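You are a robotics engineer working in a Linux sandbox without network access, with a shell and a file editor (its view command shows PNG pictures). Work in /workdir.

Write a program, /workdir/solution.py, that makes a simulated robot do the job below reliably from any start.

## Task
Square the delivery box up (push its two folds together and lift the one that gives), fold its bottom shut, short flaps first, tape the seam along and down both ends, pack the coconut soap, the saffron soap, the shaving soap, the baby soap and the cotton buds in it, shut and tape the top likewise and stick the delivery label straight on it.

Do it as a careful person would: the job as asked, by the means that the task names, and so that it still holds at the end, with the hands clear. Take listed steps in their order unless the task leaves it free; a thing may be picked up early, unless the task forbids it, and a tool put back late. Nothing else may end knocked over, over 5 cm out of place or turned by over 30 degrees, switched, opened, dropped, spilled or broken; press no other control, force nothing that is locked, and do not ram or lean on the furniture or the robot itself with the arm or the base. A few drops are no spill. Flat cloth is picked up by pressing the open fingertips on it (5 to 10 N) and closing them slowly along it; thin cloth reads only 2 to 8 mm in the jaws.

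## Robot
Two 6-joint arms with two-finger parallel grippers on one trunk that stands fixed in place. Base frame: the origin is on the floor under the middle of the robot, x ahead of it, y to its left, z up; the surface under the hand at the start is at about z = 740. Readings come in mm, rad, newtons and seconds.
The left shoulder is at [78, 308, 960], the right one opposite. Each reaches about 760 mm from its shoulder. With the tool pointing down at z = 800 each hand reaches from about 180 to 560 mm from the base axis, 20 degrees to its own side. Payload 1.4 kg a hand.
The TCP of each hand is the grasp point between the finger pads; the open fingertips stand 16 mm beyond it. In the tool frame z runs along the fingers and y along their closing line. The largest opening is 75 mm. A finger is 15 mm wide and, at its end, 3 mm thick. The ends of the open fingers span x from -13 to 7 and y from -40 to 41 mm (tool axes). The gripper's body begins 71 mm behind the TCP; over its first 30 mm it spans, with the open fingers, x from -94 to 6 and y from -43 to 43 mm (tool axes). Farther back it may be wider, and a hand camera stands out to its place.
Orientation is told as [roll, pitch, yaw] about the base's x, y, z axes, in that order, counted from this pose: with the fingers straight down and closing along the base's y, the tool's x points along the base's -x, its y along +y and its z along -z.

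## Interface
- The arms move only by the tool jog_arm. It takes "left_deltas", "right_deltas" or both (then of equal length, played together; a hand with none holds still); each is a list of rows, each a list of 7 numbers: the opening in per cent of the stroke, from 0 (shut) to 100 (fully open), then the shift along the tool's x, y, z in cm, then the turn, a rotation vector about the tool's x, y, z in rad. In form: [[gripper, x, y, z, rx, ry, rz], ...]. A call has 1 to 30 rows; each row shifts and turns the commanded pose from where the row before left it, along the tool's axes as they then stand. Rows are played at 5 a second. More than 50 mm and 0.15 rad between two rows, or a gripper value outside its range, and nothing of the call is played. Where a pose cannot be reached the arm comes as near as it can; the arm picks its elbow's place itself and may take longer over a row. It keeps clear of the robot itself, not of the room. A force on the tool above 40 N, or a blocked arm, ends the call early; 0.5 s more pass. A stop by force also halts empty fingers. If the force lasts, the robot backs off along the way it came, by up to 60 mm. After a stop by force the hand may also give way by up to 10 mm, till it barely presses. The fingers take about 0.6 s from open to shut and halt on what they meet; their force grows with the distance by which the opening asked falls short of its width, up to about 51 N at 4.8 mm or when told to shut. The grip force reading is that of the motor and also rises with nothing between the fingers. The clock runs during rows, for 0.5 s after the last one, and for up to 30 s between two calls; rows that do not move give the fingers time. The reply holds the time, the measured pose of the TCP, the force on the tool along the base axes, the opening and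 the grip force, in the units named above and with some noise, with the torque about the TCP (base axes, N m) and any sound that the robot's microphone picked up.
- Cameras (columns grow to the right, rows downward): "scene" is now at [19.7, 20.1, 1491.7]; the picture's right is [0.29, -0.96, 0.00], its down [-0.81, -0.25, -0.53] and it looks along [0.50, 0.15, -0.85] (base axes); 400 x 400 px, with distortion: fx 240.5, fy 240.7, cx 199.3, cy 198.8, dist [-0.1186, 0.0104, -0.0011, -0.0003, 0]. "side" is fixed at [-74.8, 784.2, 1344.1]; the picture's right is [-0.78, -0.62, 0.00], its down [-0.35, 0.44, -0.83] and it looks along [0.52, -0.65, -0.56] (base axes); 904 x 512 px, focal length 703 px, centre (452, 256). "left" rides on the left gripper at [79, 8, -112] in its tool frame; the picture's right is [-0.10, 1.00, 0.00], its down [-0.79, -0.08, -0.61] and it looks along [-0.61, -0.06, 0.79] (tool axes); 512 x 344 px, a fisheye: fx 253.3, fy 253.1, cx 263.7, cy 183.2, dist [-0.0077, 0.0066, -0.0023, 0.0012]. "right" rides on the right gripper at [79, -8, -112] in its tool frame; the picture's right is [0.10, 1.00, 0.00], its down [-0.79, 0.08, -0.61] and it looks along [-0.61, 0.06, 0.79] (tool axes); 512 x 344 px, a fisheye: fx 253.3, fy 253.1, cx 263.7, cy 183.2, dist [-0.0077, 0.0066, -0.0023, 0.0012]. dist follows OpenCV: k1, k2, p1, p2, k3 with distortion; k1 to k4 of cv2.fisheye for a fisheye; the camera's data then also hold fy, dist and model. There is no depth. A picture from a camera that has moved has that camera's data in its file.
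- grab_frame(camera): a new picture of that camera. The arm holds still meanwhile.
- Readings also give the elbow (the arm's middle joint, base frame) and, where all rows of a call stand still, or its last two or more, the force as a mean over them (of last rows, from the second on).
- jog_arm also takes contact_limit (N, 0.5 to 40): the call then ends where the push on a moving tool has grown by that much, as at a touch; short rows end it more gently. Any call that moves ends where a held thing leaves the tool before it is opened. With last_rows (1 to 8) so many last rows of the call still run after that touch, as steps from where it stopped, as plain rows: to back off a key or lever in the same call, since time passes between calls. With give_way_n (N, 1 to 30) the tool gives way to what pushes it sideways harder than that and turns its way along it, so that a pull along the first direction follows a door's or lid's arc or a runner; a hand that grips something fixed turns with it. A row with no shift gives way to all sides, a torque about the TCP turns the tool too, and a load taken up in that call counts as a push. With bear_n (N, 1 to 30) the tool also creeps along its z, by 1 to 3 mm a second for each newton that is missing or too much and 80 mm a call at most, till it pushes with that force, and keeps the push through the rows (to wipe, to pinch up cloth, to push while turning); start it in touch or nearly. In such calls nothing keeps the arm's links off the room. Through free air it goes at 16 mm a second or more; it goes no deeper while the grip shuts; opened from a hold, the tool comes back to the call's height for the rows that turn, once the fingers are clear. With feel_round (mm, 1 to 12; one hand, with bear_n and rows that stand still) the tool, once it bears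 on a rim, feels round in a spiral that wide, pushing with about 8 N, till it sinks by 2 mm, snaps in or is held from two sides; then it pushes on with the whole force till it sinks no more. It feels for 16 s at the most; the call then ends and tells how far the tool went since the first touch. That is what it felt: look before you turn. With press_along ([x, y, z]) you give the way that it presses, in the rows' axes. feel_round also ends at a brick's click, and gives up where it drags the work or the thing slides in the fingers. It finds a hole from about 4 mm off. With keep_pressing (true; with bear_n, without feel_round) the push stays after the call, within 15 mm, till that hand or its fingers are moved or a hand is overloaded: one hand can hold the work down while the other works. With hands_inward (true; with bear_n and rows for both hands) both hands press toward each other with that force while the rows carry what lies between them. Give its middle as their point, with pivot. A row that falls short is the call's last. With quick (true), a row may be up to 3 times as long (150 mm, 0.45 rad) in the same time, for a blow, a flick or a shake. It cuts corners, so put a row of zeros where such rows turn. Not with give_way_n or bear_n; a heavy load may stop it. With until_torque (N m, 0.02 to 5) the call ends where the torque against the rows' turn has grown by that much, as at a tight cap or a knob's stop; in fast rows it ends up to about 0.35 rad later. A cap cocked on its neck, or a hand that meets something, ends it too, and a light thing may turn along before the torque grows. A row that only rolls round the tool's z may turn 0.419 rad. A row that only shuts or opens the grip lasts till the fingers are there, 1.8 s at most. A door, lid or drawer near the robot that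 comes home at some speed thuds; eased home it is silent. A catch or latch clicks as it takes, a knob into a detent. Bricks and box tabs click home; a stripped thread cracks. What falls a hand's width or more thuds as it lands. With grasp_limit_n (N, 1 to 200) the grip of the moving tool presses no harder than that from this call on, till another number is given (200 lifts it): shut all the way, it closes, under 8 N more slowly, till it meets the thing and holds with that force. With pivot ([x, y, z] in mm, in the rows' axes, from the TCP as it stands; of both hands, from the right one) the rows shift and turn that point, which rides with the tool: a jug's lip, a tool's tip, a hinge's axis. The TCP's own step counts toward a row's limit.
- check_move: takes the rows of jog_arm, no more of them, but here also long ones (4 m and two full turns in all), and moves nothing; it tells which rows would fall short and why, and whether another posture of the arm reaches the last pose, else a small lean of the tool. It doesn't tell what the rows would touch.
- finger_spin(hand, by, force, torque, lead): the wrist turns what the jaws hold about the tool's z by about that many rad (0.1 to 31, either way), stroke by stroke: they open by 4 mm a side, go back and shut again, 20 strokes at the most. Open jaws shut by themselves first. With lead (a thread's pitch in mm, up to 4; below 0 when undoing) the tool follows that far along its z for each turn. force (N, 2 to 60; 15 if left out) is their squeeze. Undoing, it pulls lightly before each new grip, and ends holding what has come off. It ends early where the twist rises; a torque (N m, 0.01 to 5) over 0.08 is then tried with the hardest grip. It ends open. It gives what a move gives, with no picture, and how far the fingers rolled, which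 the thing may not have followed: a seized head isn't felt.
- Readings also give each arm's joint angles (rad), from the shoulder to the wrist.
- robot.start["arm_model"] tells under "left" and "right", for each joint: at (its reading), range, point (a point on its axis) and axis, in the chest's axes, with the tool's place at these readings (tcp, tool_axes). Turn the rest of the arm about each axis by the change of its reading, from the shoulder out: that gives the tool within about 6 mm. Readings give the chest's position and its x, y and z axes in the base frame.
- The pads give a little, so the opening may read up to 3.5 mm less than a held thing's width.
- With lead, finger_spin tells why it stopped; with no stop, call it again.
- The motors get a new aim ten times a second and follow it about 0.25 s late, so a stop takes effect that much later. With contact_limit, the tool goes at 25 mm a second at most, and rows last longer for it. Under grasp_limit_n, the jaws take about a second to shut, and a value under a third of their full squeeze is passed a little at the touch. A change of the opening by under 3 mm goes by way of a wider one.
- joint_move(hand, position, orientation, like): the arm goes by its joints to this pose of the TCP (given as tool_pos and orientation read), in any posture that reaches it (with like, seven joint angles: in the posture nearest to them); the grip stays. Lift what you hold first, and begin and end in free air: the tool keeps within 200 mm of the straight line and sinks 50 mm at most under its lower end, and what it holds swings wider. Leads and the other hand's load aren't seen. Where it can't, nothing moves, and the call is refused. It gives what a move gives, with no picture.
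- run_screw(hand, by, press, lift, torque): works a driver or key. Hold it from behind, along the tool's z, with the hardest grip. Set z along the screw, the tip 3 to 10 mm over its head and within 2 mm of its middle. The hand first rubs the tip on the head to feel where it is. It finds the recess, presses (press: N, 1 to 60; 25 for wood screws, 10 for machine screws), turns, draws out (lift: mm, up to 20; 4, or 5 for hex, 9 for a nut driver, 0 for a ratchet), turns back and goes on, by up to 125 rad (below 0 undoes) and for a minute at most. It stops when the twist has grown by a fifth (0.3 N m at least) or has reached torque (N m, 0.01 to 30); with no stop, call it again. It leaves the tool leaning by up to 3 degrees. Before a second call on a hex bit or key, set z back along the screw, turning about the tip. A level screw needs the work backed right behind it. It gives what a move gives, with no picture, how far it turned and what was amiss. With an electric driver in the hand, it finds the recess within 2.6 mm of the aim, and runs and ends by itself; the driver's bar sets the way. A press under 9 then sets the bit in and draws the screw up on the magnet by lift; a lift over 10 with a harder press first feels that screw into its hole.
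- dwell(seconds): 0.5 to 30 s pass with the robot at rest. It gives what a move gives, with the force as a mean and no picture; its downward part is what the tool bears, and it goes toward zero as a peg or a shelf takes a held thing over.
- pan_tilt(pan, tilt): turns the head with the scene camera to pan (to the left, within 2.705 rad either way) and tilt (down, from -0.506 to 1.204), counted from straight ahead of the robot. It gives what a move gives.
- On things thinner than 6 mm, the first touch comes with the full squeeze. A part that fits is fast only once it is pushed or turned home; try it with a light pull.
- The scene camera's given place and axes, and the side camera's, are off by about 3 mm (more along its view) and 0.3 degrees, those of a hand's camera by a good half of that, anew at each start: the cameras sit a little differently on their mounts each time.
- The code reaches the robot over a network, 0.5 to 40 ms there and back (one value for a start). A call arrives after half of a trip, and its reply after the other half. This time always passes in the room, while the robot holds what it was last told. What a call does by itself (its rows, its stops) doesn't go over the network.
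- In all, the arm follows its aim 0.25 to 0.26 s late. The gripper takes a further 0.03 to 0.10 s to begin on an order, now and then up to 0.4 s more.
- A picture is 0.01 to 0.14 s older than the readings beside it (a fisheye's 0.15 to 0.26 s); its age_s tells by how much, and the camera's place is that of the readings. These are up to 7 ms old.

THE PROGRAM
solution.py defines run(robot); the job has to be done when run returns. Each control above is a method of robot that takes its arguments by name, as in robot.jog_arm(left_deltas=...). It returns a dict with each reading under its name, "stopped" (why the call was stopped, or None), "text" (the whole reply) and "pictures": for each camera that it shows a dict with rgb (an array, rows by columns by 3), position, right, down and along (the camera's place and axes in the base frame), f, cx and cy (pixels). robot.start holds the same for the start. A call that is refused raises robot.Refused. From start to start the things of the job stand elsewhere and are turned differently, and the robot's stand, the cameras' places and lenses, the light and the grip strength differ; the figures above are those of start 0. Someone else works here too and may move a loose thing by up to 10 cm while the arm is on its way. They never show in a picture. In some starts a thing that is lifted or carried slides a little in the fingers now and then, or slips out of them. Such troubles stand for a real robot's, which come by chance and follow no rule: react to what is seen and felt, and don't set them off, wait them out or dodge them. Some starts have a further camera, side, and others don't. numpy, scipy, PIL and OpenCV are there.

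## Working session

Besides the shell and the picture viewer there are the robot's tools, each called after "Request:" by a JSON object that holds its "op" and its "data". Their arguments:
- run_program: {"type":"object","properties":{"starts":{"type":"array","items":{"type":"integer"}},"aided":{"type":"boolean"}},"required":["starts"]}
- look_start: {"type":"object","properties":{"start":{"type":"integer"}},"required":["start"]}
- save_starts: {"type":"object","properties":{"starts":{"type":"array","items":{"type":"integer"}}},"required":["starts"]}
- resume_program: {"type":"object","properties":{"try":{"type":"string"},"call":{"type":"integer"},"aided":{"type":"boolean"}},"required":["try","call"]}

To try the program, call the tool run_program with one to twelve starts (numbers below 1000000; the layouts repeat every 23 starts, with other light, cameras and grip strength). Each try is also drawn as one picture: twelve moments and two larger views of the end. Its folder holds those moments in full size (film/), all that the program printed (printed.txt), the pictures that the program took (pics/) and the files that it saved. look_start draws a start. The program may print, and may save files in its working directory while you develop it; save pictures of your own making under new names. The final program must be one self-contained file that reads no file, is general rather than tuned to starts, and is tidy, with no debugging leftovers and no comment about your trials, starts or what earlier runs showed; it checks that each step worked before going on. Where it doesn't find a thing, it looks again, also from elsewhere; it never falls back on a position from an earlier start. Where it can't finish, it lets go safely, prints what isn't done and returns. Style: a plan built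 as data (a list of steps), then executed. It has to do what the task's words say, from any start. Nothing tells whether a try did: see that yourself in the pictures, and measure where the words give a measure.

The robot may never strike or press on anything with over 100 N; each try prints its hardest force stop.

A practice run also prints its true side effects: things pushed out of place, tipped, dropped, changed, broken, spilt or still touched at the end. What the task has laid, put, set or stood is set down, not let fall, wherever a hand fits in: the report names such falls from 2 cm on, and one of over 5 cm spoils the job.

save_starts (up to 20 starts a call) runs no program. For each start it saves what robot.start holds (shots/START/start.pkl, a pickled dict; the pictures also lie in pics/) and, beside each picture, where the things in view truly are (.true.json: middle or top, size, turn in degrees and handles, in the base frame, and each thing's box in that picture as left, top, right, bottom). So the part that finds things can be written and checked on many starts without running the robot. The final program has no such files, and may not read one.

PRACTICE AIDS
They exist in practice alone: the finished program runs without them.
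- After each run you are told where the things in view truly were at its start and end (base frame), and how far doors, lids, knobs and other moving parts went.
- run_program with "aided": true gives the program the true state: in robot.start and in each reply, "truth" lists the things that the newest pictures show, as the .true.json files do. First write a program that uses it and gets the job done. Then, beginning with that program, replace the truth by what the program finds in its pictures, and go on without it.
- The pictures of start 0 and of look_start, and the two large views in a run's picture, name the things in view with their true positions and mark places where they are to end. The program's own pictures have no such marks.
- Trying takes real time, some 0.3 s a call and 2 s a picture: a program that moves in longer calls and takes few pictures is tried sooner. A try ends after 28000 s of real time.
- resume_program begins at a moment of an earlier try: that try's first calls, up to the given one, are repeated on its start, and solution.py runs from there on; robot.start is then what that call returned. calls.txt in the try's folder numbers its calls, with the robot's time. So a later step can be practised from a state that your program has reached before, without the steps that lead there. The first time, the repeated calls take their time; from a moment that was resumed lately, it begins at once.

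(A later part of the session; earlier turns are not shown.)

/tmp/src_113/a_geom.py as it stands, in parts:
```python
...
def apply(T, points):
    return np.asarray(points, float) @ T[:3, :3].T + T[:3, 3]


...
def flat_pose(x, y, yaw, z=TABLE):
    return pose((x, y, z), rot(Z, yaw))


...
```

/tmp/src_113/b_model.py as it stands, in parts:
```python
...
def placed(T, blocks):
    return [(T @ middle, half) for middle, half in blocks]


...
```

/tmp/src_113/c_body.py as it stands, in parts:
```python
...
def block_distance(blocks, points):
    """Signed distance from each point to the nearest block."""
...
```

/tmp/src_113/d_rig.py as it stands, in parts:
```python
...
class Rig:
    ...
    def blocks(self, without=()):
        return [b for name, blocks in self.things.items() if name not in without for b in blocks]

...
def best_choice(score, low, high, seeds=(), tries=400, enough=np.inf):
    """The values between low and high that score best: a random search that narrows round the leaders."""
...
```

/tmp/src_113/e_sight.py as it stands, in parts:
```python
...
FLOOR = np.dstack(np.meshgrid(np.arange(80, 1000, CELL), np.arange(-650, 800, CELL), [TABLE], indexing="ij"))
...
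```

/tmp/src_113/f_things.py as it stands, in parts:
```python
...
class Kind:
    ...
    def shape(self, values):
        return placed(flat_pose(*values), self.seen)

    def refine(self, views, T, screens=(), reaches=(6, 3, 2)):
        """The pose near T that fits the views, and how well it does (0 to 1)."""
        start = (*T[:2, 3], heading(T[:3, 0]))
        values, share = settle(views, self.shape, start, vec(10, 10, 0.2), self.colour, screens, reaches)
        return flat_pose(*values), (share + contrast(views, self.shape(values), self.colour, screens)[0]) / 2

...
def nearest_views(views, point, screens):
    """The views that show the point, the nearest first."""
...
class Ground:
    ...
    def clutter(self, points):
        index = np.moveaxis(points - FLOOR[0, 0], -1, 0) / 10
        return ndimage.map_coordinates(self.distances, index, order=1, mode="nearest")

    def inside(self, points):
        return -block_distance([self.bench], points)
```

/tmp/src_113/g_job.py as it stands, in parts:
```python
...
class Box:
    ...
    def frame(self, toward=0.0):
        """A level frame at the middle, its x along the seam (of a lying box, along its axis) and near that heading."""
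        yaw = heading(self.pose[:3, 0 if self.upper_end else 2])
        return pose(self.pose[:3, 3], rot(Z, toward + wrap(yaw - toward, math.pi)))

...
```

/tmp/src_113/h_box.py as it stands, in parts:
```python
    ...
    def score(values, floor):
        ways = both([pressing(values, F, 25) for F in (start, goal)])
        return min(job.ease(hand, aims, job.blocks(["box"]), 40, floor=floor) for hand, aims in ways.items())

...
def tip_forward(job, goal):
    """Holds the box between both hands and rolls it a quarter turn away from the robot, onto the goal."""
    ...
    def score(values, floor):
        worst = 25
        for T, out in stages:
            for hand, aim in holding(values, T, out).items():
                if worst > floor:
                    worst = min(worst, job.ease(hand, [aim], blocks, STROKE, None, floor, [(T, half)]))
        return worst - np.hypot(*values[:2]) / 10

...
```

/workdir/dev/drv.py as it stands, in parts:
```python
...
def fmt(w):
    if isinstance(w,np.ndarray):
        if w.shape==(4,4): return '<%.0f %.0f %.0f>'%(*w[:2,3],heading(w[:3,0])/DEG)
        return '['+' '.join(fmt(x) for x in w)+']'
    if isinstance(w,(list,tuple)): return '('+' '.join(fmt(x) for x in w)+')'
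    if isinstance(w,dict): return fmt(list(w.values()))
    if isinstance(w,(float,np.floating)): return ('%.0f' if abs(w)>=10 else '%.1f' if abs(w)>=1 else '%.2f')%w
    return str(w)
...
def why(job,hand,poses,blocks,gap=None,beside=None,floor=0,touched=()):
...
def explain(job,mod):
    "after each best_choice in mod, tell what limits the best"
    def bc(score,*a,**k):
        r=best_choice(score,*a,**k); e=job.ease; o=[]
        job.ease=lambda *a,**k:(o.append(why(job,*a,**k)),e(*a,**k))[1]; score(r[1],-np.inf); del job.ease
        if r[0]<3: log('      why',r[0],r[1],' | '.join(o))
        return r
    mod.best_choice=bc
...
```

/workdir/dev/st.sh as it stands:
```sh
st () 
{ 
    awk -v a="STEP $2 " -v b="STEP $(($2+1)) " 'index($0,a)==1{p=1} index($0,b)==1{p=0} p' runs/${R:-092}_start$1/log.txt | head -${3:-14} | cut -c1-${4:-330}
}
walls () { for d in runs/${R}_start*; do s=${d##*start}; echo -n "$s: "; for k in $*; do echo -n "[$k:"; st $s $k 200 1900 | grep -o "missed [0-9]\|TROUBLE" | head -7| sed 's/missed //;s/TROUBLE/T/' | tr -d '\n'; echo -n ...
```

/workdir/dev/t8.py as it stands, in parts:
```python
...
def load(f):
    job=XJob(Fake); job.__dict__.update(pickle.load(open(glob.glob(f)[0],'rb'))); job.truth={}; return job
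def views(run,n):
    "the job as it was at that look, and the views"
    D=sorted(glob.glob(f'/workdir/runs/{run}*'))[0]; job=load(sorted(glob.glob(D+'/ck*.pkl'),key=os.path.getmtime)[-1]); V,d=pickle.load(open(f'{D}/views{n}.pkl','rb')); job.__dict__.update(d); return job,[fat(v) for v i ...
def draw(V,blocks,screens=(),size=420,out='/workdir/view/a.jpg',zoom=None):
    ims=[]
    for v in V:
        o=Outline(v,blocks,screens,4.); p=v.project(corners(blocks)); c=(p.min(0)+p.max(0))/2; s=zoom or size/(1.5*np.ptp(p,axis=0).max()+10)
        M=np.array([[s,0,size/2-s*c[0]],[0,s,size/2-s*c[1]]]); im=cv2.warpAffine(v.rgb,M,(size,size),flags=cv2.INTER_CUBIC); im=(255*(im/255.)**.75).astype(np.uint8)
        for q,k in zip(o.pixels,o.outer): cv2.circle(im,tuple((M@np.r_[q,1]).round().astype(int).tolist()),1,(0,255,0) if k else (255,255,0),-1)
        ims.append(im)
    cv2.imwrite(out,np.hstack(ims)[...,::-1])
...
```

```bash
cd /workdir && cat src/d_rig.py
```

```text
from c_body import *

# ----------------------------------------------------------------------------------------------
# Moving the soft arms
# ----------------------------------------------------------------------------------------------

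TIP = vec(0, 0, 16)
STROKE = 75.0
FULL_GRIP = 200
SOFTNESS = 1 / vec(90, 90, 90, 10, 10, 9)
UNREAD_FLEX = vec(0.11, 0.11, 0.11, 0.035, 0.035, 0.035)
FRICTION = vec(0.6, 0.6, 0.6, 0.06, 0.06, 0.06)
FIRM, GENTLE = vec(7, 7, 7, 2.2, 2.2, 2), vec(2.2, 2.2, 2.2, 0.9, 0.9, 0.7)
MOST_LAG = vec(122, 0.48)
USUAL_SAG, SAFE_SAG = 43.5, 25.0
TALLEST = 185.0
FIXED = {
    "table": [block(np.eye(4), (0, -1500, 500), (1500, 1500, TABLE))],
    "trunk": [block(np.eye(4), (-75, -440, 790), (173, 440, 868)), block(np.eye(4), (-90, -50, 890), (15, 50, 1560))],
}


class Trouble(Exception):
    """A step did not go as it should."""


class Stopped(Trouble):
    """A move ended early."""


class Aim:
    """Where the tool is truly to be, and the force with which its point `at` is to push there."""

    trim = np.zeros(6)

    def __init__(self, T, push=(0, 0, 0), at=TIP, trim=trim):
        self.pose, self.push, self.at, self.trim = T, np.asarray(push, float), at, trim

    def toward(self, other, s):
        return Aim(blend(self.pose, other.pose, s), self.push + s * (other.push - self.push),
                   other.at if other.push.any() else self.at, self.trim + s * (other.trim - self.trim))


def tip_at(point, R, push=(0, 0, 0)):
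    return Aim(pose(point, R) @ pose(-TIP), push)


def droop(posture):
    """How far the hand's own weight bends the wrist beyond what its motors read."""
    pitch = posture[1] + posture[2] + posture[3] - math.pi / 2
    sideways = math.sin(pitch) * math.sin(posture[4])
    return vec(0, 0, 0, 0.42 * math.tanh(3 * math.cos(pitch)), -0.27 * math.tanh(3 * sideways), 0) * DEG


class Arm:
    """One arm: its errors, its load and what it was last told."""

    def __init__(self, hand, reply):
        self.hand = hand
        self.zeros, self.stand, self.camera_seat = np.zeros(6), np.eye(4), np.eye(4)
        self.weight, self.weight_at, self.carried = 0.0, np.zeros(3), None
        self.read(reply)
        self.command, self.opening, self.aim = self.reading, self.gap, Aim(self.reading)

    def read(self, reply):
        turn = Rotation.from_euler("xyz", reply[self.hand + "_orientation"]).as_matrix()
        self.reading = pose(reply[self.hand + "_tool_pos"], turn @ DOWN)
        self.gap = min(STROKE, max(0.0, reply[self.hand + "_finger_gap"]))
        self.angles = [float(angle) for angle in reply[self.hand + "_joint angles"]]

    def carry(self, weight=0.0, at=(0, 0, 0), balls=None):
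        self.weight, self.weight_at, self.carried = weight, vec(*at), balls

    @contextlib.contextmanager
    def as_if_empty(self):
        balls, self.carried = self.carried, None
        try:
            yield
        finally:
            self.carried = balls

    def body(self, postures, gap=None):
        balls = hand_balls(max(self.gap, self.opening) if gap is None else gap, self.carried)
        centres, radii = arm_balls(self.hand, postures, balls)
        return apply(self.stand, centres), radii

    def swept(self, poses):
        centres, radii = self.body(np.array([self.posture_for(T)[0] for T in poses]))
        return centres.reshape(-1, 3), np.tile(radii, len(poses))

    def posture_for(self, T):
        posture, margin = inverse(self.hand, inv(self.stand) @ T)
        return posture - droop(posture), margin

    def pose_for(self, posture):
        return self.stand @ forward(self.hand, posture + droop(posture))

    def lag(self):
        return inverse(self.hand, self.command)[0] - inverse(self.hand, self.reading)[0]

    def posture(self):
        return inverse(self.hand, self.reading)[0] + self.zeros - UNREAD_FLEX * self.lag()

    def tool(self):
        return self.pose_for(self.posture())

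    def tip(self):
        return apply(self.tool(), TIP)

    def shortfall(self):
        return apply(self.aim.pose, TIP) - self.tip()

    def levers(self, posture, at):
        """Joint torques for each newton along the base axes at a point of the tool."""
        T, points, axes, _ = chain(self.hand, posture)
        return np.cross(axes, apply(T, at) - points) / 1000

    def order(self, aim):
        """The command that brings the tool to the aim."""
        posture, margin = self.posture_for(aim.pose)
        if margin < -0.03:
            raise Trouble(f"the {self.hand} hand cannot reach {aim.pose[:3, 3].round()}")
        torque = aim.trim.copy()
        if aim.push.any():
            torque += self.levers(posture, aim.at) @ aim.push
        if self.weight:
            torque += self.levers(posture, self.weight_at)[:, 2] * self.weight
        told = posture - self.zeros + SOFTNESS * (1 + UNREAD_FLEX) * torque
        return forward(self.hand, np.clip(told, COMMAND_LOW, COMMAND_HIGH))

    def ease_of_pushing(self, aim):
        """A push is told as a pose beyond the aim, which must not lie too far off, nor in the robot's trunk."""
        told = self.order(aim)
        centres, radii = arm_balls(self.hand, inverse(self.hand, told)[0], hand_balls(STROKE / 2))
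        lag = vec(*apart(told, self.order(Aim(aim.pose)))) / (1 + UNREAD_FLEX.mean())
        return min(150 * (1 - (lag / MOST_LAG).max()), (block_distance(FIXED["trunk"], centres) - radii).min())

    def sag(self, T):
        """How far the load alone holds the tool under its command."""
        return apart(self.order(Aim(T)), self.order(Aim(T, -self.weight * Z, self.weight_at)))[0]

    def torques(self):
        """What the joints bear beyond the load, from how far they give way."""
        return self.lag() / SOFTNESS - self.levers(self.posture(), self.weight_at)[:, 2] * self.weight

    def push(self, at=TIP, along=None):
        """The likeliest force with which the tool pushes, mainly along a direction where one is known."""
        spread = 900 * np.eye(3) if along is None else 900 * np.outer(along, along) + 0.5 * np.eye(3)
        levers = self.levers(self.posture(), at)
        return spread @ levers.T @ np.linalg.solve(levers @ spread @ levers.T + np.diag(FRICTION ** 2), self.torques())

    def trimmed(self, aim, most):
        """The aim, with the torques added that now hold the tool off its course."""
        trim, pressing = self.torques(), aim if aim.push.any() else self.aim
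        if pressing.push.any():
            along = unit(pressing.push)
            trim = trim - self.levers(self.posture(), pressing.at) @ along * (self.push(pressing.at, along) @ along)
        return Aim(aim.pose, aim.push, aim.at, trim / max(1, np.abs(trim / most).max()))


COMMAND_LOW = np.maximum(JOINT_LOW + 0.004, vec(-9, -9, 0.3, -9, -9, -9))
COMMAND_HIGH = JOINT_HIGH - 0.004


class Rig:
    """The robot, with moves that keep clear of the known things."""

    def __init__(self, robot):
        self.robot = robot
        self.arms = {hand: Arm(hand, robot.start) for hand in SIDE}
        self.things = dict(FIXED)
        self.ground, self.most_sag = None, USUAL_SAG
        self.random = np.random.default_rng(0)

    def call(self, control, **arguments):
        reply = getattr(self.robot, control)(**arguments)
        if "t" in reply:
            for arm in self.arms.values():
                arm.read(reply)
        return reply

    def wait(self, seconds):
        self.call("dwell", seconds=seconds)

    def play(self, tracks, **options):
        """Plays, for each hand, a list of (aim, command) pairs, one to a row."""
        count = max(len(track) for track in tracks.values())
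        for first in range(0, count, 30):
            rows = {}
            for hand, track in tracks.items():
                arm, rows[hand + "_deltas"] = self.arms[hand], []
                for index in range(first, min(count, first + 30)):
                    arm.aim, command = track[min(index, len(track) - 1)]
                    change, arm.command = inv(arm.command) @ command, command
                    row = np.r_[100 * arm.opening / STROKE, change[:3, 3] / 10, rotvec(change)]
                    rows[hand + "_deltas"].append(row.tolist())
            reply = self.call("jog_arm", **rows, **options)
            if reply["stopped"] or "out of reach" in reply["text"]:
                for hand in tracks:
                    self._stay(hand)
                raise Stopped(reply["stopped"] or "a hand could not go all the way")

    def _by_joints(self, hand, command):
        arm, turn = self.arms[hand], Rotation.from_matrix(command[:3, :3] @ DOWN).as_euler("xyz")
        self.call("joint_move", hand=hand, position=command[:3, 3].tolist(), orientation=turn.tolist(), like=arm.angles)
        arm.command = command

    def _stay(self, hand):
        """Tells the hand to stay where it is, so that the next rows start from a known pose."""
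        arm = self.arms[hand]
        arm.command = arm.reading
        arm.aim = Aim(arm.tool())
        self.most_sag = SAFE_SAG if arm.weight else self.most_sag
        with contextlib.suppress(Trouble, self.robot.Refused):
            self._by_joints(hand, arm.order(arm.aim) if arm.weight else arm.reading)

    def _heave(self, hand, track):
        """Takes an arm along its track by its joints: a jog would take the sag under its load for a block."""
        arm = self.arms[hand]
        for index, (aim, command) in enumerate(track, 1):
            if index == len(track) or max(vec(*apart(arm.command, command)) / (40, 0.25)) > 1:
                self._by_joints(hand, command)
                arm.aim = aim

    def follow(self, pace=10.0, turn=0.1, **ways):
        """Both hands go straight from aim to aim, in step with each other; the pace (mm a row) may differ by leg."""
        ways = {hand: [a if isinstance(a, Aim) else Aim(a) for a in (way if isinstance(way, list) else [way])]
                for hand, way in ways.items()}
        tracks = {hand: [(self.arms[hand].aim, self.arms[hand].command)] for hand in ways}
        for index, step in enumerate(np.broadcast_to(pace, max(len(way) for way in ways.values()))):
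            legs = {hand: (tracks[hand][-1][0], way[min(index, len(way) - 1)]) for hand, way in ways.items()}
            rows = 1.0
            for hand, (start, end) in legs.items():
                far, wide = apart(start.pose, end.pose)
                told_far, told_wide = apart(tracks[hand][-1][1], self.arms[hand].order(end))
                rows = max(rows, far / step, wide / turn, told_far / max(step, 15), told_wide / 0.12)
            rows = math.ceil(rows - 0.05)
            for row in range(1, rows + 1):
                self._add_row(tracks, {hand: start.toward(end, row / rows) for hand, (start, end) in legs.items()})
        heavy = [hand for hand, track in tracks.items() if self.arms[hand].sag(track[-1][0].pose) > self.most_sag]
        if not heavy or any(aim.push.any() for track in tracks.values() for aim, _ in track):
            return self.play({hand: track[1:] for hand, track in tracks.items()})
        for hand, track in tracks.items():
            self._heave(hand, track[1:]) if hand in heavy else self.play({hand: track[1:]})

    def feel(self, step=6.0, most=FIRM, **aims):
        """One short move that makes up for whatever held the hands back before it."""
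        aims = {hand: aim if isinstance(aim, Aim) else Aim(aim) for hand, aim in aims.items()}
        self.follow(step, **{hand: self.arms[hand].trimmed(aim, most) for hand, aim in aims.items()})

    def arrive(self, step=8.0, within=1.2, **aims):
        """Goes straight to the aims, and makes up for the joints' friction till the fingertips are there."""
        before = {hand: self.arms[hand].aim for hand in aims}
        self.follow(step, **aims)
        if any(np.linalg.norm(self.arms[hand].shortfall()) > 25 for hand in aims):
            self.follow(step, **before)
            raise Trouble("something holds a hand back")
        for _ in range(2):
            if any(np.linalg.norm(self.arms[hand].shortfall()) > within for hand in aims):
                self.feel(most=GENTLE, **aims)

    def _add_row(self, tracks, aims):
        orders = {hand: (tracks[hand][-1][1], self.arms[hand].order(aim)) for hand, aim in aims.items()}
        parts = int(max((vec(*apart(*pair)) / (48, 0.145)).max() for pair in orders.values())) + 1
        for hand, (before, after) in orders.items():
            tracks[hand] += [(aims[hand], blend(before, after, (part + 1) / parts)) for part in range(parts)]

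    def open_to(self, **gaps):
        """Sets the openings that the fingers take on during the next move."""
        for hand, gap in gaps.items():
            self.arms[hand].opening = gap

    def grip(self, limit=FULL_GRIP, **gaps):
        self.open_to(**gaps)
        self.play({hand: [(self.arms[hand].aim, self.arms[hand].command)] for hand in gaps}, grasp_limit_n=limit)

    def blocks(self, without=()):
        return [b for name, blocks in self.things.items() if name not in without for b in blocks]

    def clutter(self, points):
        """Distance to the things that are not the job's; till the bench is mapped, they may stand anywhere."""
        return self.ground.clutter(points) if self.ground else points[..., 2] - (TABLE + TALLEST)

    def other(self, hand):
        return self.arms["left" if hand == "right" else "right"]

    def room(self, hand, postures, blocks, beside=None, gap=None, touched=()):
        """Clearance of each ball in each posture; the fingers alone may meet the touched blocks."""
        centres, radii = self.arms[hand].body(postures, gap)
        room = np.minimum(block_distance(blocks, centres), self.clutter(centres))
        links, own = sum(len(balls) for balls in ARM_BALLS.values()), apply(inv(self.arms[hand].stand), centres)
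        room[:, :-links] = np.minimum(room[:, :-links], shoulder_distance(hand, own[:, 4 - links], own[:, :-links]))
        if touched:
            rest = slice(2 * len(FINGER_BALLS), None)
            room[:, rest] = np.minimum(room[:, rest], block_distance(touched, centres[:, rest]) + 10)
        if beside is not None:
            distances = cdist(centres.reshape(-1, 3), beside[0].reshape(-1, 3)) - beside[1]
            room = np.minimum(room, distances.min(1).reshape(room.shape) - 10)
        return room - radii

    def ease(self, hand, poses, blocks, gap=None, beside=None, floor=-np.inf, touched=()):
        """How comfortably the poses are reached: the least of clearance (mm) and joint margin (0.01 rad)."""
        postures, worst = [], np.inf
        for T in poses:
            posture, margin = self.arms[hand].posture_for(T.pose if isinstance(T, Aim) else T)
            postures.append(posture)
            worst = min(worst, 100 * margin, 500 * margin - 4)
            if isinstance(T, Aim) and T.push.any() and margin > 0:
                worst = min(worst, self.arms[hand].ease_of_pushing(T))
            if worst <= floor:
                return worst
        return min(worst, self.room(hand, np.array(postures), blocks, beside, gap, touched).min())

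    def route(self, hand, goal, beside, margin=18.0):
        """Postures that lead to the goal clear of everything."""
        arm, blocks = self.arms[hand], self.blocks()
        ends = np.array([arm.posture_for(arm.aim.pose)[0], goal])
        end_room, end_centres = self.room(hand, ends, blocks, beside), arm.body(ends)[0]

        def free(a, b):
            postures = np.linspace(a, b, int(np.abs((b - a) * JOINT_SWEEP).sum() / 14) + 2)
            for some in (postures[2::5], postures):
                if len(some):
                    gone = np.linalg.norm(arm.body(some)[0][:, None] - end_centres, axis=-1)
                    needed = np.minimum(margin, (end_room - 3 + 0.12 * gone).min(1))
                    if wrist_radius(some).min() < 70 or (self.room(hand, some, blocks, beside) < needed).any():
                        return False
            return True

        path = self._search(*ends, free)
        if path is None and margin > 6:
            return self.route(hand, goal, beside, 6)
        if path is None:
            raise Trouble(f"no free way for the {hand} arm")
        for _ in range(25 if len(path) > 2 else 0):
            first, last = sorted(self.random.uniform(0, len(path) - 1, 2))
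            a, b = (path[int(s)] + s % 1 * (path[int(s) + 1] - path[int(s)]) for s in (first, last))
            if int(first) < int(last) and free(a, b):
                path = path[:int(first) + 1] + [a, b] + path[int(last) + 1:]
        return path

    def _search(self, start, goal, free):
        """Grows a tree of postures from either end till the two join."""
        if free(start, goal):
            return [start, goal]
        trees = [[[start]], [[goal]]]
        for attempt in range(1500):
            tree, facing = trees[attempt % 2], trees[1 - attempt % 2]
            spread = vec(0.4, 0.5, 0.5, 0.6, 0.5, 0.6) * self.random.uniform(0.2, 1 + attempt / 300)
            target = start + self.random.uniform() * (goal - start) + spread * self.random.normal(size=6)
            target = np.clip(target, COMMAND_LOW + 0.12, COMMAND_HIGH - 0.12)
            branch = min(tree, key=lambda path: np.linalg.norm((path[-1] - target) * JOINT_SWEEP))
            far = np.linalg.norm((branch[-1] - target) * JOINT_SWEEP)
            target = branch[-1] + (target - branch[-1]) * min(1, self.random.uniform(40, 250) / far)
            if free(branch[-1], target):
                tree.append(branch + [target])
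                nearest = min(facing, key=lambda path: np.linalg.norm((path[-1] - target) * JOINT_SWEEP))
                if free(target, nearest[-1]):
                    return (tree[-1] + nearest[::-1])[::1 - 2 * (attempt % 2)]
        return None

    def travel(self, step=40.0, **goals):
        """Takes the hands to their goals through free air, both at once where their ways are apart."""
        standing = {hand: arm.posture() for hand, arm in self.arms.items()}
        paths = {}
        for hand, goal in goals.items():
            arm, other = self.arms[hand], self.other(hand)
            posture, margin = arm.posture_for(goal.pose if isinstance(goal, Aim) else goal)
            if margin < -0.03:
                raise Trouble(f"the {hand} hand cannot reach its goal")
            paths[hand] = self._paced(arm, self.route(hand, posture, other.body(standing[other.hand])), step)
            standing[hand] = posture
        groups = [[hand] for hand in paths]
        if len(paths) == 2:
            rows = np.arange(max(len(path) for path in paths.values()))
            (a, ra), (b, rb) = (self.arms[h].body(p[np.minimum(rows, len(p) - 1)]) for h, p in paths.items())
            if min((cdist(p, q) - ra[:, None] - rb).min() for p, q in zip(a, b)) > 50:
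                groups = [list(paths)]
        for group in groups:
            self.follow(48, 0.145, **{hand: [self.arms[hand].pose_for(q) for q in paths[hand]] for hand in group})

    @staticmethod
    def _paced(arm, path, step):
        """One posture for each row along the path, with a gentle start and end."""
        fine = np.vstack([np.linspace(a, b, 12, endpoint=False) for a, b in zip(path, path[1:])] + [path[-1]])
        poses = [arm.pose_for(q) for q in fine]
        costs = [max(vec(*apart(a, b)) / (step, 0.12 * step / 40)) for a, b in zip(poses, poses[1:])]
        costs = np.r_[0, np.cumsum(np.maximum(costs, np.abs(np.diff(fine, axis=0)).max(1) / 0.2))]
        speeds = np.r_[0.5, np.ones(math.ceil(max(0, costs[-1] - 1.4))), 0.6, 0.3]
        marks = np.cumsum(speeds) / speeds.sum() * costs[-1]
        return np.column_stack([np.interp(marks, costs, joint) for joint in fine.T])


JOINT_SWEEP = vec(450, 450, 400, 250, 180, 100)


def best_choice(score, low, high, seeds=(), tries=400, enough=np.inf):
    """The values between low and high that score best: a random search that narrows round the leaders."""
    random, low, high = np.random.default_rng(0), vec(*low), vec(*high)
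    leaders = []
    for attempt in range(tries):
        if attempt < len(seeds):
            values = np.clip(seeds[attempt], low, high)
        elif attempt < tries // 4:
            values = random.uniform(low, high)
        else:
            left = 1 - attempt / tries
            parent = leaders[int(random.uniform() * left * len(leaders))][1]
            spread = (high - low) * (0.03 + 0.25 * left) * random.uniform(0.2, 1)
            values = np.clip(parent + spread * random.normal(size=len(low)) * (random.uniform(size=len(low)) < 0.6), low, high)
        floor = leaders[-1][0] if len(leaders) == 8 else -np.inf
        leaders = sorted(leaders + [(score(values, floor), values)], key=lambda leader: -leader[0])[:8]
        if leaders[0][0] >= enough:
            break
    return leaders[0]
```

```bash
cd /workdir && cat > /tmp/a.py <<'E'
import sys; sys.path.insert(0,'/workdir/dev')
from t8 import *
import h_box
job=load('/workdir/runs/113_start111/ck12.pkl')
print({n:fmt(T) for n,T in job.places.items()}, fmt(job.box.pose), job.box.upper_end)
explain(job,h_box); job.note=say
class Stop(Exception): pass
job.travel=job.follow=lambda *a,**k:None
def bc(score,*a,**k):
    r=best_choice(score,*a,**k); e=job.ease; o=[]
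    job.ease=lambda *a,**k:(o.append(why(job,*a,**k)),e(*a,**k))[1]; score(r[1],-np.inf); del job.ease
    print('      why',r[0],r[1].round(1),' | '.join(o))
    return max(r[0],-8),r[1]
h_box.best_choice=bc
for i in range(2):
    tip_forward(job,job.stations['taping']); print(fmt(job.box.frame()))
E
dev/py /tmp/a.py; grep -h " tip " runs/11[23]_start*/log.txt | awk '{printf "%s ",$3}'
```

```text
{'board': '<748 255 0>', 'feeder': '<431 -179 -12>', 'coconut soap': '<428 465 95>', 'shaving soap': '<611 447 47>', 'baby soap': '<510 452 21>', 'cotton buds': '<688 249 85>', 'saffron soap': '<459 368 78>', 'gun': '<673 -113 -71>'} <421 134 1> 1
      why -13.114320217220008 [-0.   3.7 75.8 60.5 -1.  57.8 50.2 -1. ] l -8:clutter/18 | r 17:feeder/62 | l -12:clutter/45 | r 35:feeder/63 | l -6:saffron soap/44 | r 19:feeder/62 | l -13:clutter/78 | r 25:touched/42 | l -9:clutter/41 | r 25:touched/42
      why -9.551356643052765 [ 19.6 -11.7  70.8  57.9   0.1  70.2  70.   -0.5] l 3:clutter/62 | r -7:feeder/62 | l -7:clutter/39 | r 1:feeder/63 | l 2:clutter/62 | r 2:q4 | l -4:clutter/39 | r 14:feeder/63 | l 8:clutter/62 | r 9:feeder/62
tip -8 [-0.00 3.7 76 61 -1.0 58 50 -1.0]
<455 132 0>
      why -10.700465428938278 [-24.6 -24.7  83.9  65.9  -1.   66.6  40.2  -1. ] l -7:clutter/18 | r 17:trunk/75 | l 7:clutter/37 | r 48:touched/41 | l -4:saffron soap/44 | r 10:trunk/75 | l -7:clutter/79 | r 35:touched/45 | l 6:clutter/85 | r 35:touched/45
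      why 7.007478699658204 [-11.9 -10.8  68.2  55.1   0.5  65.7  35.9  -0.6] l 22:q3 | r 30:touched/41 | l 9:clutter/57 | r 28:reach | l 9:q4 | r 20:touched/45 | l 11:clutter/39 | r 20:touched/45 | l 30:clutter/62 | r 20:touched/45
tip 7.0 [-12 -11 68 55 0.48 66 36 -0.57]
<421 132 0>
16 19 20 14 12 20 8.7 11 22 11 14 20 13 9.6 16 12 18 20 7.4 20 19 21 9.7 19 21 14 23 21 14 20 22 13 17 20 16 22 22 18 18 21 17 20 21 11 -9.6 -13 4.1 -13 -13 14 20 21 14 20 20 17 20 22 16 20 20 
```

View /workdir/runs/113_start111/film.png

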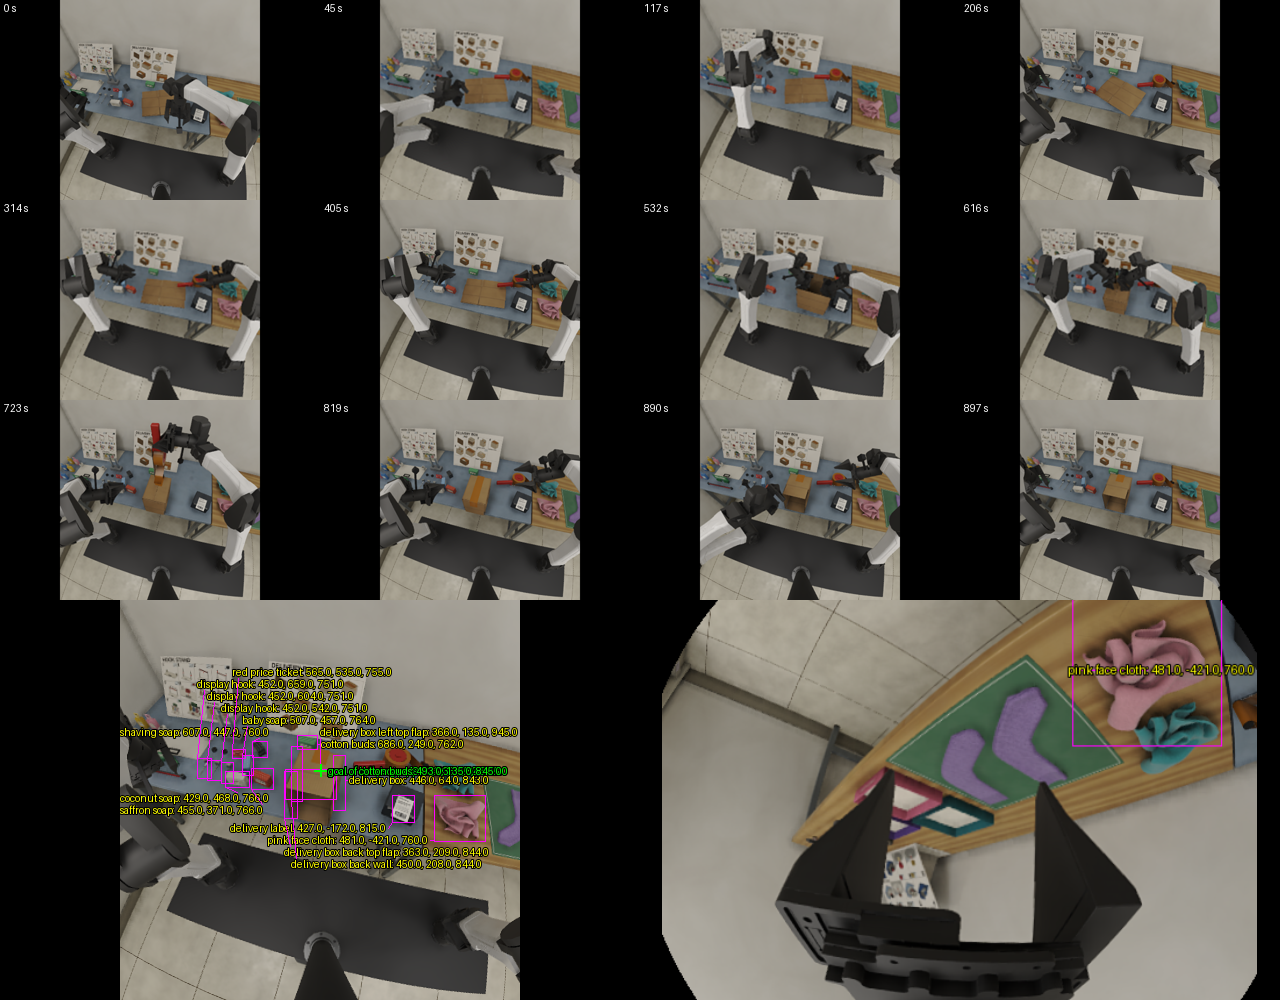

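```bash
cd /workdir && sed -n '/^class Ground/,$p' src/f_things.py; grep -n "^FLOOR\|^CELL" -A1 src/*.py; cat > /tmp/a.py <<'E'
import sys; sys.path.insert(0,'/workdir/dev')
from t8 import *
ims=[]
for s in (111,92,105):
    job=load(f'/workdir/runs/113_start{s}/ck2.pkl')
    print({n:fmt(T) for n,T in job.places.items()})
    H=np.zeros(FLOOR.shape[:2])
    for h in range(10,200,10): H[job.clutter(FLOOR+h*Z)<1]=h
    im=cv2.applyColorMap((H*1.3).astype(np.uint8),cv2.COLORMAP_JET); im[H==0]=60; im[job.ground.inside(FLOOR)<0]//=2
    im[block_distance(job.blocks(['table','room']),FLOOR+4*Z)<1]=255
    ims.append(cv2.resize(im[::-1,::-1],None,fx=1.6,fy=1.6,interpolation=0))
cv2.imwrite('view/a.jpg',np.vstack(ims))
E
dev/py /tmp/a.py; . dev/st.sh; R=113; st 111 0 30 200
```

```text
class Ground:
    """The bench's extent, and the distance to whatever stands on it besides the known things."""

    LOW, BROAD = 45.0, 19.0

    def __init__(self, views):
        self.bare = np.zeros(FLOOR.shape[:2], bool)
        for view in views:
            bench = ndimage.binary_opening(view.likeness("bench") > 0.5, np.ones((3, 3))).astype(np.float32)
            self.bare |= self._seen(view) & (sample(bench, view.project(FLOOR)) > 0.9)
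        broad = ndimage.binary_opening(self.bare, np.ones((5, 5)))
        labels, _ = ndimage.label(ndimage.binary_dilation(broad, iterations=14))
        cells = FLOOR[broad & (labels == np.bincount(labels[labels > 0]).argmax())][:, :2]
        frame = flat_pose(0, 0, wrap(cv2.minAreaRect(cells.astype(np.float32))[2] * DEG, math.pi / 2))
        low, high = np.percentile(cells @ frame[:2, :2], (0.3, 99.7), axis=0)
        self.bench = block(frame, (*low, -500), (*high, 500))
        self.beyond = [block(frame, (low[0], low[1] - 900, 0), (high[0], low[1] - 25, 50)),
                       block(frame, (high[0] + 10, -1500, 0), (high[0] + 300, 1500, 900))]
        self.distances = self.litter_map = None

    @staticmethod
    def _seen(view):
        steep = np.linalg.norm(FLOOR - view.pose[:3, 3], axis=-1) < 2.4 * (view.pose[2, 3] - TABLE)
        return steep & view.usable(view.project(FLOOR))

    def map_clutter(self, views, known):
        """Whatever covers the bench is taken to be low, or tall where its foot is broad."""
        covered = np.zeros(FLOOR.shape[:2], bool)
        for view in views:
            behind = view.covered([(T, half + 7) for T, half in known]).astype(np.float32)
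            covered |= self._seen(view) & (sample(behind, view.project(FLOOR)) < 0.5)
        covered &= ~self.bare & (self.inside(FLOOR) > 14) & (block_distance(known, FLOOR) > 8)
        depth = CELL * ndimage.distance_transform_edt(ndimage.binary_opening(covered, np.ones((2, 2))))
        top = np.select([depth > self.BROAD, depth > 0], [TALLEST, self.LOW], -1.0)
        filled = ndimage.maximum_filter(top, 2)[::2, ::2, None] >= np.arange(0, 320, 10.0)
        self.distances = np.minimum(10 * ndimage.distance_transform_edt(~filled), 500) - 5

    def map_litter(self, views, known):
        """Thin things show as specks in the nearest view; the bench between specks that lie close together is not free."""
        specks, nearest = False, np.inf
        for view in views:
            coded = np.clip(128 + 80 * view.tints, 0, 255).astype(np.uint8)
            odd = cv2.absdiff(coded, cv2.medianBlur(coded, 11)).max(-1) > 9
            behind = view.covered([(T, half + 8) for T, half in known]) | view.hidden
            behind = ndimage.maximum_filter(behind, 13 if view.camera in SIDE else 5)
            odd, behind = (sample(mask.astype(np.float32), view.project(FLOOR)) > 0.2 for mask in (odd, behind))
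            distance = np.where(self._seen(view) & ~behind, np.linalg.norm(FLOOR - view.pose[:3, 3], axis=-1), np.inf)
            specks, nearest = np.where(distance < nearest, odd, specks), np.minimum(nearest, distance)
        far = CELL * ndimage.distance_transform_edt(~(specks & (self.inside(FLOOR) > 25)))
        self.litter_map = np.where(far > 50, far, 50 - CELL * ndimage.distance_transform_edt(far <= 50))

    def litter(self, points):
        return on_floor(self.litter_map, points)

    def clutter(self, points):
        index = np.moveaxis(points - FLOOR[0, 0], -1, 0) / 10
        return ndimage.map_coordinates(self.distances, index, order=1, mode="nearest")

    def inside(self, points):
        return -block_distance([self.bench], points)
src/e_sight.py:163:CELL = 5.0
src/e_sight.py:164:FLOOR = np.dstack(np.meshgrid(np.arange(80, 1000, CELL), np.arange(-650, 800, CELL), [TABLE], indexing="ij"))
src/e_sight.py-165-
{'board': '<748 255 0>', 'feeder': '<431 -179 -12>', 'gun': '<729 -86 -74>', 'coconut soap': '<428 465 95>', 'saffron soap': '<679 -34 106>', 'shaving soap': '<611 447 47>', 'baby soap': '<510 452 21>', 'cotton buds': '<688 249 85>'}
{'board': '<659 282 -1>', 'feeder': '<366 -126 2>', 'gun': '<612 -84 -77>', 'coconut soap': '<284 395 124>', 'saffron soap': '<364 457 100>', 'shaving soap': '<372 364 27>', 'baby soap': '<521 464 100>', 'cotton buds': '<607 400 104>'}
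{'board': '<801 230 1>', 'feeder': '<511 -228 -25>', 'gun': '<766 -160 -74>', 'coconut soap': '<478 371 162>', 'saffron soap': '<645 277 82>', 'shaving soap': '<713 304 41>', 'baby soap': '<631 173 100>', 'cotton buds': '<715 386 -1>'}
STEP 0 call 0 t 0: find the things 
   29 box 0.88 [0 0 0 2] 
   29 left 0.84 [0.90 1.3 -0.28 0.56 -3.9 1.4] 
   55 box 0.88 [0 0 0 2] 
   55 right 0.85 [-0.08 1.3 0.25 -0.17 0.65 -3.0] 
   63 feeder 0.91 <431 -179 -12> 
   63 gun 0.91 <729 -86 -74> 
   63 coconut soap 0.63 <428 465 95> 
   63 saffron soap 0.68 <679 -34 106> 
   63 shaving soap 0.72 <611 447 47> 
   63 baby soap 0.70 <510 452 21> 
   63 cotton buds 0.93 <688 249 85> 
   cpu 30 
```

View /workdir/view/a.jpg

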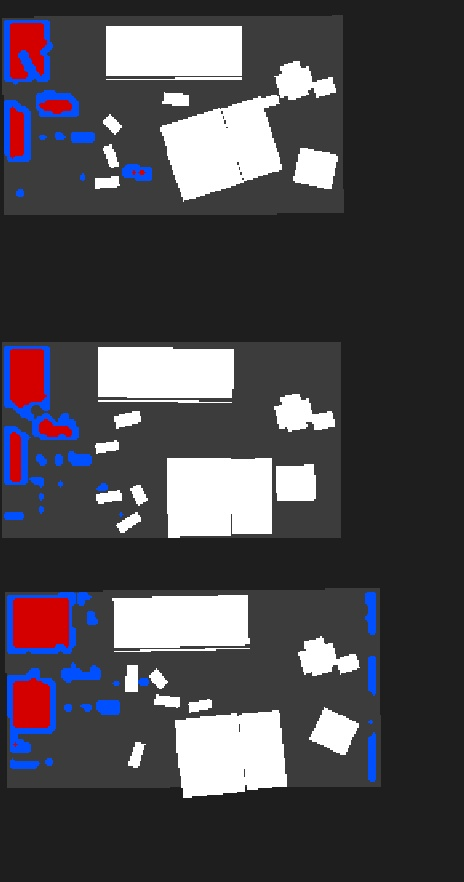

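```bash
cd /workdir && sed -n '/^class Kind/,/^class Ground/p' src/f_things.py; sed -n '/^def nearest_views/,$p' src/e_sight.py; cat > /tmp/a.py <<'E'
import sys; sys.path.insert(0,'/workdir/dev')
from t8 import *
D='/workdir/runs/113_start111'
ns=sorted(int(f.split('views')[-1][:-4]) for f in glob.glob(D+'/views*.pkl')); ns=[n for n in ns if n<=63 and n not in (29,55)]
V=[v for n in ns for v in views('113_start111',n)[1]]
print(ns,[v.camera[0] for v in V])
job=load(D+'/ck1.pkl')
for v in V:
    if hasattr(v,'job'): v.job=job
T=flat_pose(457,369,77*DEG); k=job.kinds['saffron soap']; sc=job.blocks(['saffron soap','shaving soap','baby soap','cotton buds'])
NV=nearest_views(V,apply(T,k.patch),sc); print(k.refine(NV,T,sc)[1],len(NV))
draw(NV,placed(T,k.seen),size=260)
E
dev/py /tmp/a.py
```

```text
class Kind:
    """A thing that stands on the bench: what shows of it in its colour, and what it fills."""

    def __init__(self, colour, seen, yaws, solid=None, patch=None, size=None):
        self.colour, self.seen, self.yaws, self.solid = colour, seen, yaws, solid or seen
        self.patch = seen[0][0][:3, 3] if patch is None else vec(*patch)
        self.size = size or seen[0][1][:2].sum()

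    def shape(self, values):
        return placed(flat_pose(*values), self.seen)

    def refine(self, views, T, screens=(), reaches=(6, 3, 2)):
        """The pose near T that fits the views, and how well it does (0 to 1)."""
        start = (*T[:2, 3], heading(T[:3, 0]))
        values, share = settle(views, self.shape, start, vec(10, 10, 0.2), self.colour, screens, reaches)
        return flat_pose(*values), (share + contrast(views, self.shape(values), self.colour, screens)[0]) / 2

    def find(self, views, screens=(), where=True, count=6):
        """The pose that fits the views best of all on the given part of the bench, and how well it does."""
        results = [(HERE, 0.0)]
        for place in patches(views, self.colour, self.patch[2], self.size, count, where):
            seeing = nearest_views(views, vec(*place, TABLE + self.patch[2]), screens)[:4] or views[:1]
            seeds = [np.r_[place - (rot(Z, yaw * DEG) @ self.patch)[:2], yaw * DEG] for yaw in self.yaws]
            _, values = search(seeing[:3], self.shape, seeds, self.colour, screens, 6 * max(5, round(self.size / 20)))
            T, score = self.refine(seeing, flat_pose(*values), screens)
            if nearest_views(seeing, apply(T, self.patch), screens):
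                results.append((T, score))
            if results[-1][1] > 0.72:
                break
        return max(results, key=lambda result: result[1])


def nearest_views(views, point, screens):
    """The views that show the point, the nearest first."""
    def distance(view):
        way = point - view.pose[:3, 3]
        far = np.linalg.norm(way)
        shown = view.usable(view.project(point), 25) and ray_depths(screens, view.pose[:3, 3], way / far) > far
        return far if shown else np.inf

    return sorted((view for view in views if distance(view) < np.inf), key=distance)


def packet(colour, size, base=0.0):
    return Kind(colour, [(pose((0, 0, base + size[2] / 2)), vec(*size) / 2)], range(0, 180, 15))


BOARD_FACE = block(pose(R=rot(Y, 31 * DEG)), (0, -210, 0), (3, 210, 300))
BOARD_HEM = block(pose(R=rot(Y, 31 * DEG)), (0, -210, 0), (3, 210, 110))
FEEDER = [block(HERE, (-12, -60, 0), (97, 60, 75)), block(HERE, (-21, -50, 69), (-12, 50, 75))]
KINDS = {
    "box": Kind("card", list(carton(LYING, FLAT).values()), range(-42, 43, 6),
                [block(HERE, (-122, -171, 0), (122, 171, 13))], (0, 0, 10), 200),
    "board": Kind("white", [BOARD_HEM], range(-15, 16, 3), [BOARD_FACE, block(HERE, (15, -210, 0), (170, 210, 6))], size=420),
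    "feeder": Kind("white", placed(LABEL_ON_FEEDER, LABEL), range(-48, 49, 8), FEEDER + placed(LABEL_ON_FEEDER, LABEL)),
    "gun": Kind("red", placed(GUN_LYING, GUN_RED), range(-130, -20, 6), placed(GUN_LYING, GUN_SOLID), (38, 8, 54), 72),
    "label": Kind("white", LABEL, range(0, 180, 10)),
    **{name: packet(*looks) for name, looks in GOODS.items()},
}


class Ground:
[3, 6, 9, 12, 15, 18, 21, 24, 27, 32, 35, 38, 41, 44, 47, 50, 53, 58, 62] ['s', 'l', 'l', 'l', 'l', 'l', 'l', 'l', 'l', 'r', 'r', 'r', 'r', 'r', 'r', 'r', 'r', 'l', 'l']
0.5268237198455424 8
```

View /workdir/view/a.jpg

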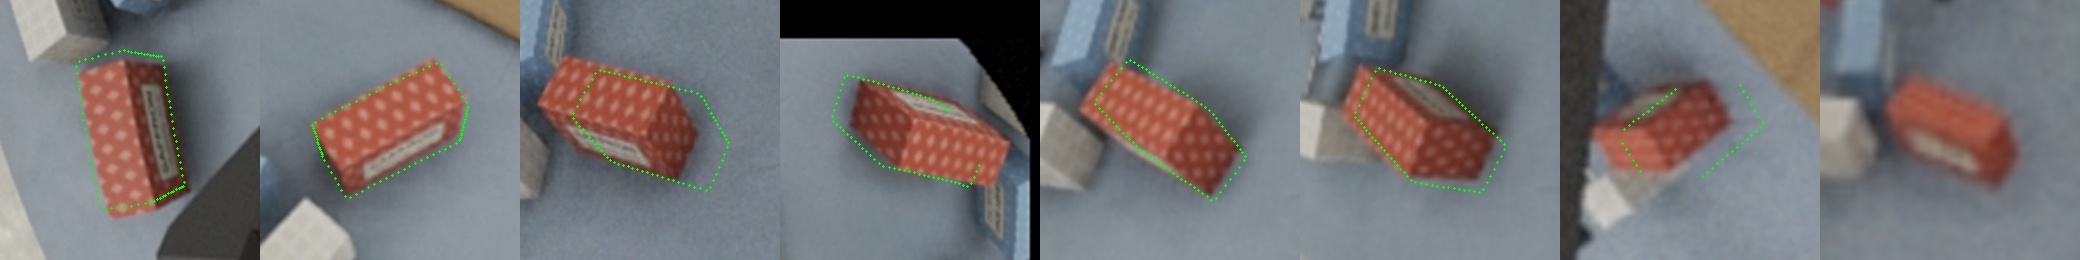

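```bash
cd /workdir && . dev/st.sh; R=113; st 92 1 8 100; st 92 3 12 260; sed -n '/call 3/,$p' /dev/null; n=$(grep " squeeze" runs/113_start92/log.txt | head -1 | awk '{print $1}'); sed -n "$((n+5)),$((n+18))p" runs/113_start92/calls.txt | cut -c1-200; grep -h " squeeze" runs/113_start*/log.txt | cut -c1-220; for d in runs/11[23]_start*; do grep -A1 " squeeze" $d/log.txt | tail -1 | cut -c1-60; done
```

```text
STEP 1 call 64 t 133: choose where to work 
   64 station taping 2.2 [409 131 -0.72] 
   64 station folding 16 [400 80 90] 
   64 station packing 15 [402 100 70] 
   64 station laying 14 [378 101 -2.2] 
   64 station squaring -2.6 [375 202 13] 
   cpu 6.8 
STEP 3 call 146 t 262: square the box up 
   151 box 0.95 [-2 -1 0 3] 
   161 box 0.97 [5 -4 2 3] 
   167 squeeze 0.00 ([-2.6 -2.9 -0.44] [-0.86 -0.74 -0.69]) | 45 4.0 | 45 -18 | 60 -9.6 | 75 -3.3 | 90 -4.5 | 105 -6.7 | 120 -13 
   185 box 0.34 [1 -47 0 89] 
   185 TROUBLE the box does not look as it should square_box:146 see_box:174 
   191 box 0.33 [0 -46 1 88] 
   191 TROUBLE the box does not look as it should recover:245 see_box:174 
   197 box 0.33 [2 -47 0 89] 
   197 TROUBLE the box does not look as it should recover:245 see_box:174 
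   203 box 0.35 [2 -47 0 88] 
   203 TROUBLE the box does not look as it should recover:245 see_box:174 
172 309.7 s jog_arm
173 311.0 s jog_arm
174 312.3 s jog_arm
175 313.9 s jog_arm
176 334.4 s dwell
177 335.4 s jog_arm
178 338.6 s jog_arm
179 345.2 s jog_arm
180 346.3 s jog_arm
181 351.5 s jog_arm
182 352.9 s dwell
183 352.9 s grab_frame
184 352.9 s grab_frame
185 353.0 s grab_frame
   142 squeeze 0.00 ([-0.77 0.46 0.92] [1.6 -0.54 -0.21]) | 45 4.6 | 45 -23 | 60 -16 | 75 -11 | 90 -11 | 105 -9.0 | 120 -2.9 
   192 squeeze 0.00 ([1.2 -2.1 -1.2] [0.35 1.3 -2.1]) | 45 1.1 | 60 -6.2 | 75 -4.1 | 90 -6.1 | 105 -9.6 | 120 -6.4 
   175 squeeze 0.00 ([-2.9 -4.2 -1.0] [-0.56 -2.0 -1.4]) | 45 -1.4 | 60 -7.3 | 75 -5.0 | 90 -7.2 | 105 -9.4 | 120 -2.3 
   210 squeeze 0.00 ([0.91 -5.6 -0.38] [-0.71 -3.3 -1.9]) | 45 -0.55 | 60 -3.7 | 75 -3.9 | 90 -6.9 | 105 -11 | 120 -4.0 
   134 squeeze 0.00 ([1.8 -13 0.01] [1.3 14 4.0]) 
   165 squeeze 10 ([-4.6 -14 -0.54] [-7.8 16 1.5]) 
   216 squeeze 5.0 ([-0.42 0.51 -0.96] [-0.04 2.7 -2.2]) | 45 20 | 45 -8.2 | 60 -2.1 | 75 -0.44 | 90 -0.65 | 105 -4.3 | 120 2.0 
   159 squeeze 0.00 ([-3.1 -3.5 -0.66] [0.75 -0.95 -0.10]) | 45 1.6 | 60 -1.4 | 75 -0.81 | 90 -6.3 | 105 -8.5 | 120 -5.1 
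   191 squeeze 0.00 ([-1.3 -2.9 -0.95] [1.1 -1.8 -1.1]) | 45 12 | 45 -25 | 60 -16 | 75 -9.4 | 90 -6.3 | 105 -8.6 | 120 -2.2 
   167 squeeze 0.00 ([-2.6 -2.9 -0.44] [-0.86 -0.74 -0.69]) | 45 4.0 | 45 -18 | 60 -9.6 | 75 -3.3 | 90 -4.5 | 105 -6.7 | 120 -13 
   147 squeeze 0.00 ([-1.9 -1.7 -1.1] [1.3 -1.0 -0.31]) | 45 2.9 | 60 -3.6 | 75 -3.3 | 90 -6.1 | 105 -8.5 | 120 -4.8 
   142 squeeze 0.00 ([1.9 -2.3 0.42] [0.10 -2.2 -0.21]) | 45 0.68 | 60 -4.5 | 75 -4.7 | 90 -9.3 | 105 -8.9 | 120 -2.5 
   209 box 0.85 [-7 -27 -3 92] 
   195 box 0.92 [-2 -28 -3 92] 
   103 box 0.92 [-2 -18 -2 91] 
   187 box 0.87 [-6 -19 -3 92] 
   131 box 0.93 [1 -14 -1 86] 
   184 box 0.88 [-5 -23 -3 92] 
   203 box 0.93 [-2 -20 -3 92] 
   157 box 0.94 [-5 -29 -3 92] 
   182 box 0.94 [-4 -21 -3 92] 
   157 box 0.93 [1 -23 -3 92] 
   193 box 0.92 [-6 -4 -2 88] 
   160 box 0.91 [-3 -27 -3 92] 
   209 box 0.93 [-6 -22 -3 92] 
   192 box 0.95 [-5 -21 -3 92] 
   227 box 0.94 [-4 -26 -3 92] 
   234 box 0.88 [1 4 0 83] 
   176 box 0.88 [-2 -24 -3 92] 
   209 box 0.89 [-3 -26 -3 92] 
   185 box 0.34 [1 -47 0 89] 
   164 box 0.87 [-3 -25 -3 91] 
   159 box 0.90 [-5 -25 -3 92] 
```

```bash
cd /workdir && for d in runs/11[23]_start*; do echo -n "${d##*start} L$((${d##*start}%23)): "; grep -h "station \(laying\|squaring\)" $d/log.txt | awk '{printf "%s %s %s %s | ",$4,$5,$6,$7}'; echo; done; . dev/st.sh; R=113; st 105 2 60 170 | grep -v "close look\|hold"
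```

```text
71 L2: 8.8 [330 90 -0.42] | 5.1 [337 91 -0.01] | 
72 L3: 16 [400 100 0.00] | 5.2 [399 178 9.6] | 
73 L4: 15 [397 133 -0.12] | 10 [372 153 16] | 
75 L6: 15 [458 89 0.23] | 6.7 [462 122 -0.07] | 
76 L7: 13 [383 22 -3.3] | 7.8 [319 38 0.52] | 
77 L8: 13 [399 -17 -5.0] | 9.0 [386 -3.3 0.28] | 
80 L11: 14 [398 11 -2.7] | 8.8 [400 52 -0.01] | 
82 L13: 15 [456 100 0.10] | 13 [464 101 0.57] | 
84 L15: 16 [400 100 0.00] | 2.2 [417 190 5.5] | 
85 L16: 15 [462 95 -0.30] | 6.6 [467 102 0.24] | 
90 L21: 12 [398 120 0.01] | 7.0 [390 143 -0.75] | 
91 L22: 16 [416 95 -0.17] | 7.2 [418 132 0.25] | 
102 L10: 15 [400 60 0.02] | 11 [402 58 0.19] | 
105 L13: 14 [460 80 0.08] | 12 [463 107 0.43] | 
108 L16: 15 [462 99 0.17] | 6.8 [467 102 0.28] | 
110 L18: 15 [400 100 0.00] | 9.1 [435 125 -0.36] | 
111 L19: 12 [413 32 -0.37] | -12 [509 110 4.0] | 
113 L21: 14 [400 82 -0.37] | 7.1 [394 146 0.06] | 
114 L22: 16 [410 86 0.02] | 7.8 [481 50 7.2] | 
121 L6: 15 [456 85 -0.26] | 6.8 [462 122 -0.07] | 
92 L0: 14 [378 101 -2.2] | -2.6 [375 202 13] | 
93 L1: 16 [400 100 0.00] | 10.0 [394 125 -0.01] | 
97 L5: 14 [342 118 -0.09] | 13 [346 106 -0.13] | 
98 L6: 15 [446 98 -0.04] | 7.3 [454 129 0.63] | 
STEP 2 call 63 t 123: make room 
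   63 feeder 89 19 66 13 
   63 move coconut soap left 10 7.8 <492 386 180> 
   63 move coconut soap right -1149 0 None 
   90 move shaving soap left 2.3 5.7 <422 481 116> 
   90 move shaving soap right -2612 0 None 
   117 move baby soap left 9.1 6.0 <410 363 -90> 
   117 move baby soap right -214 0 None 
   144 rest -16 [-88 -17 6.0 17] 
   144 slide 6.9 [-24 49 2.0 0.16 -0.02 0.00] 
   cpu 27 
```

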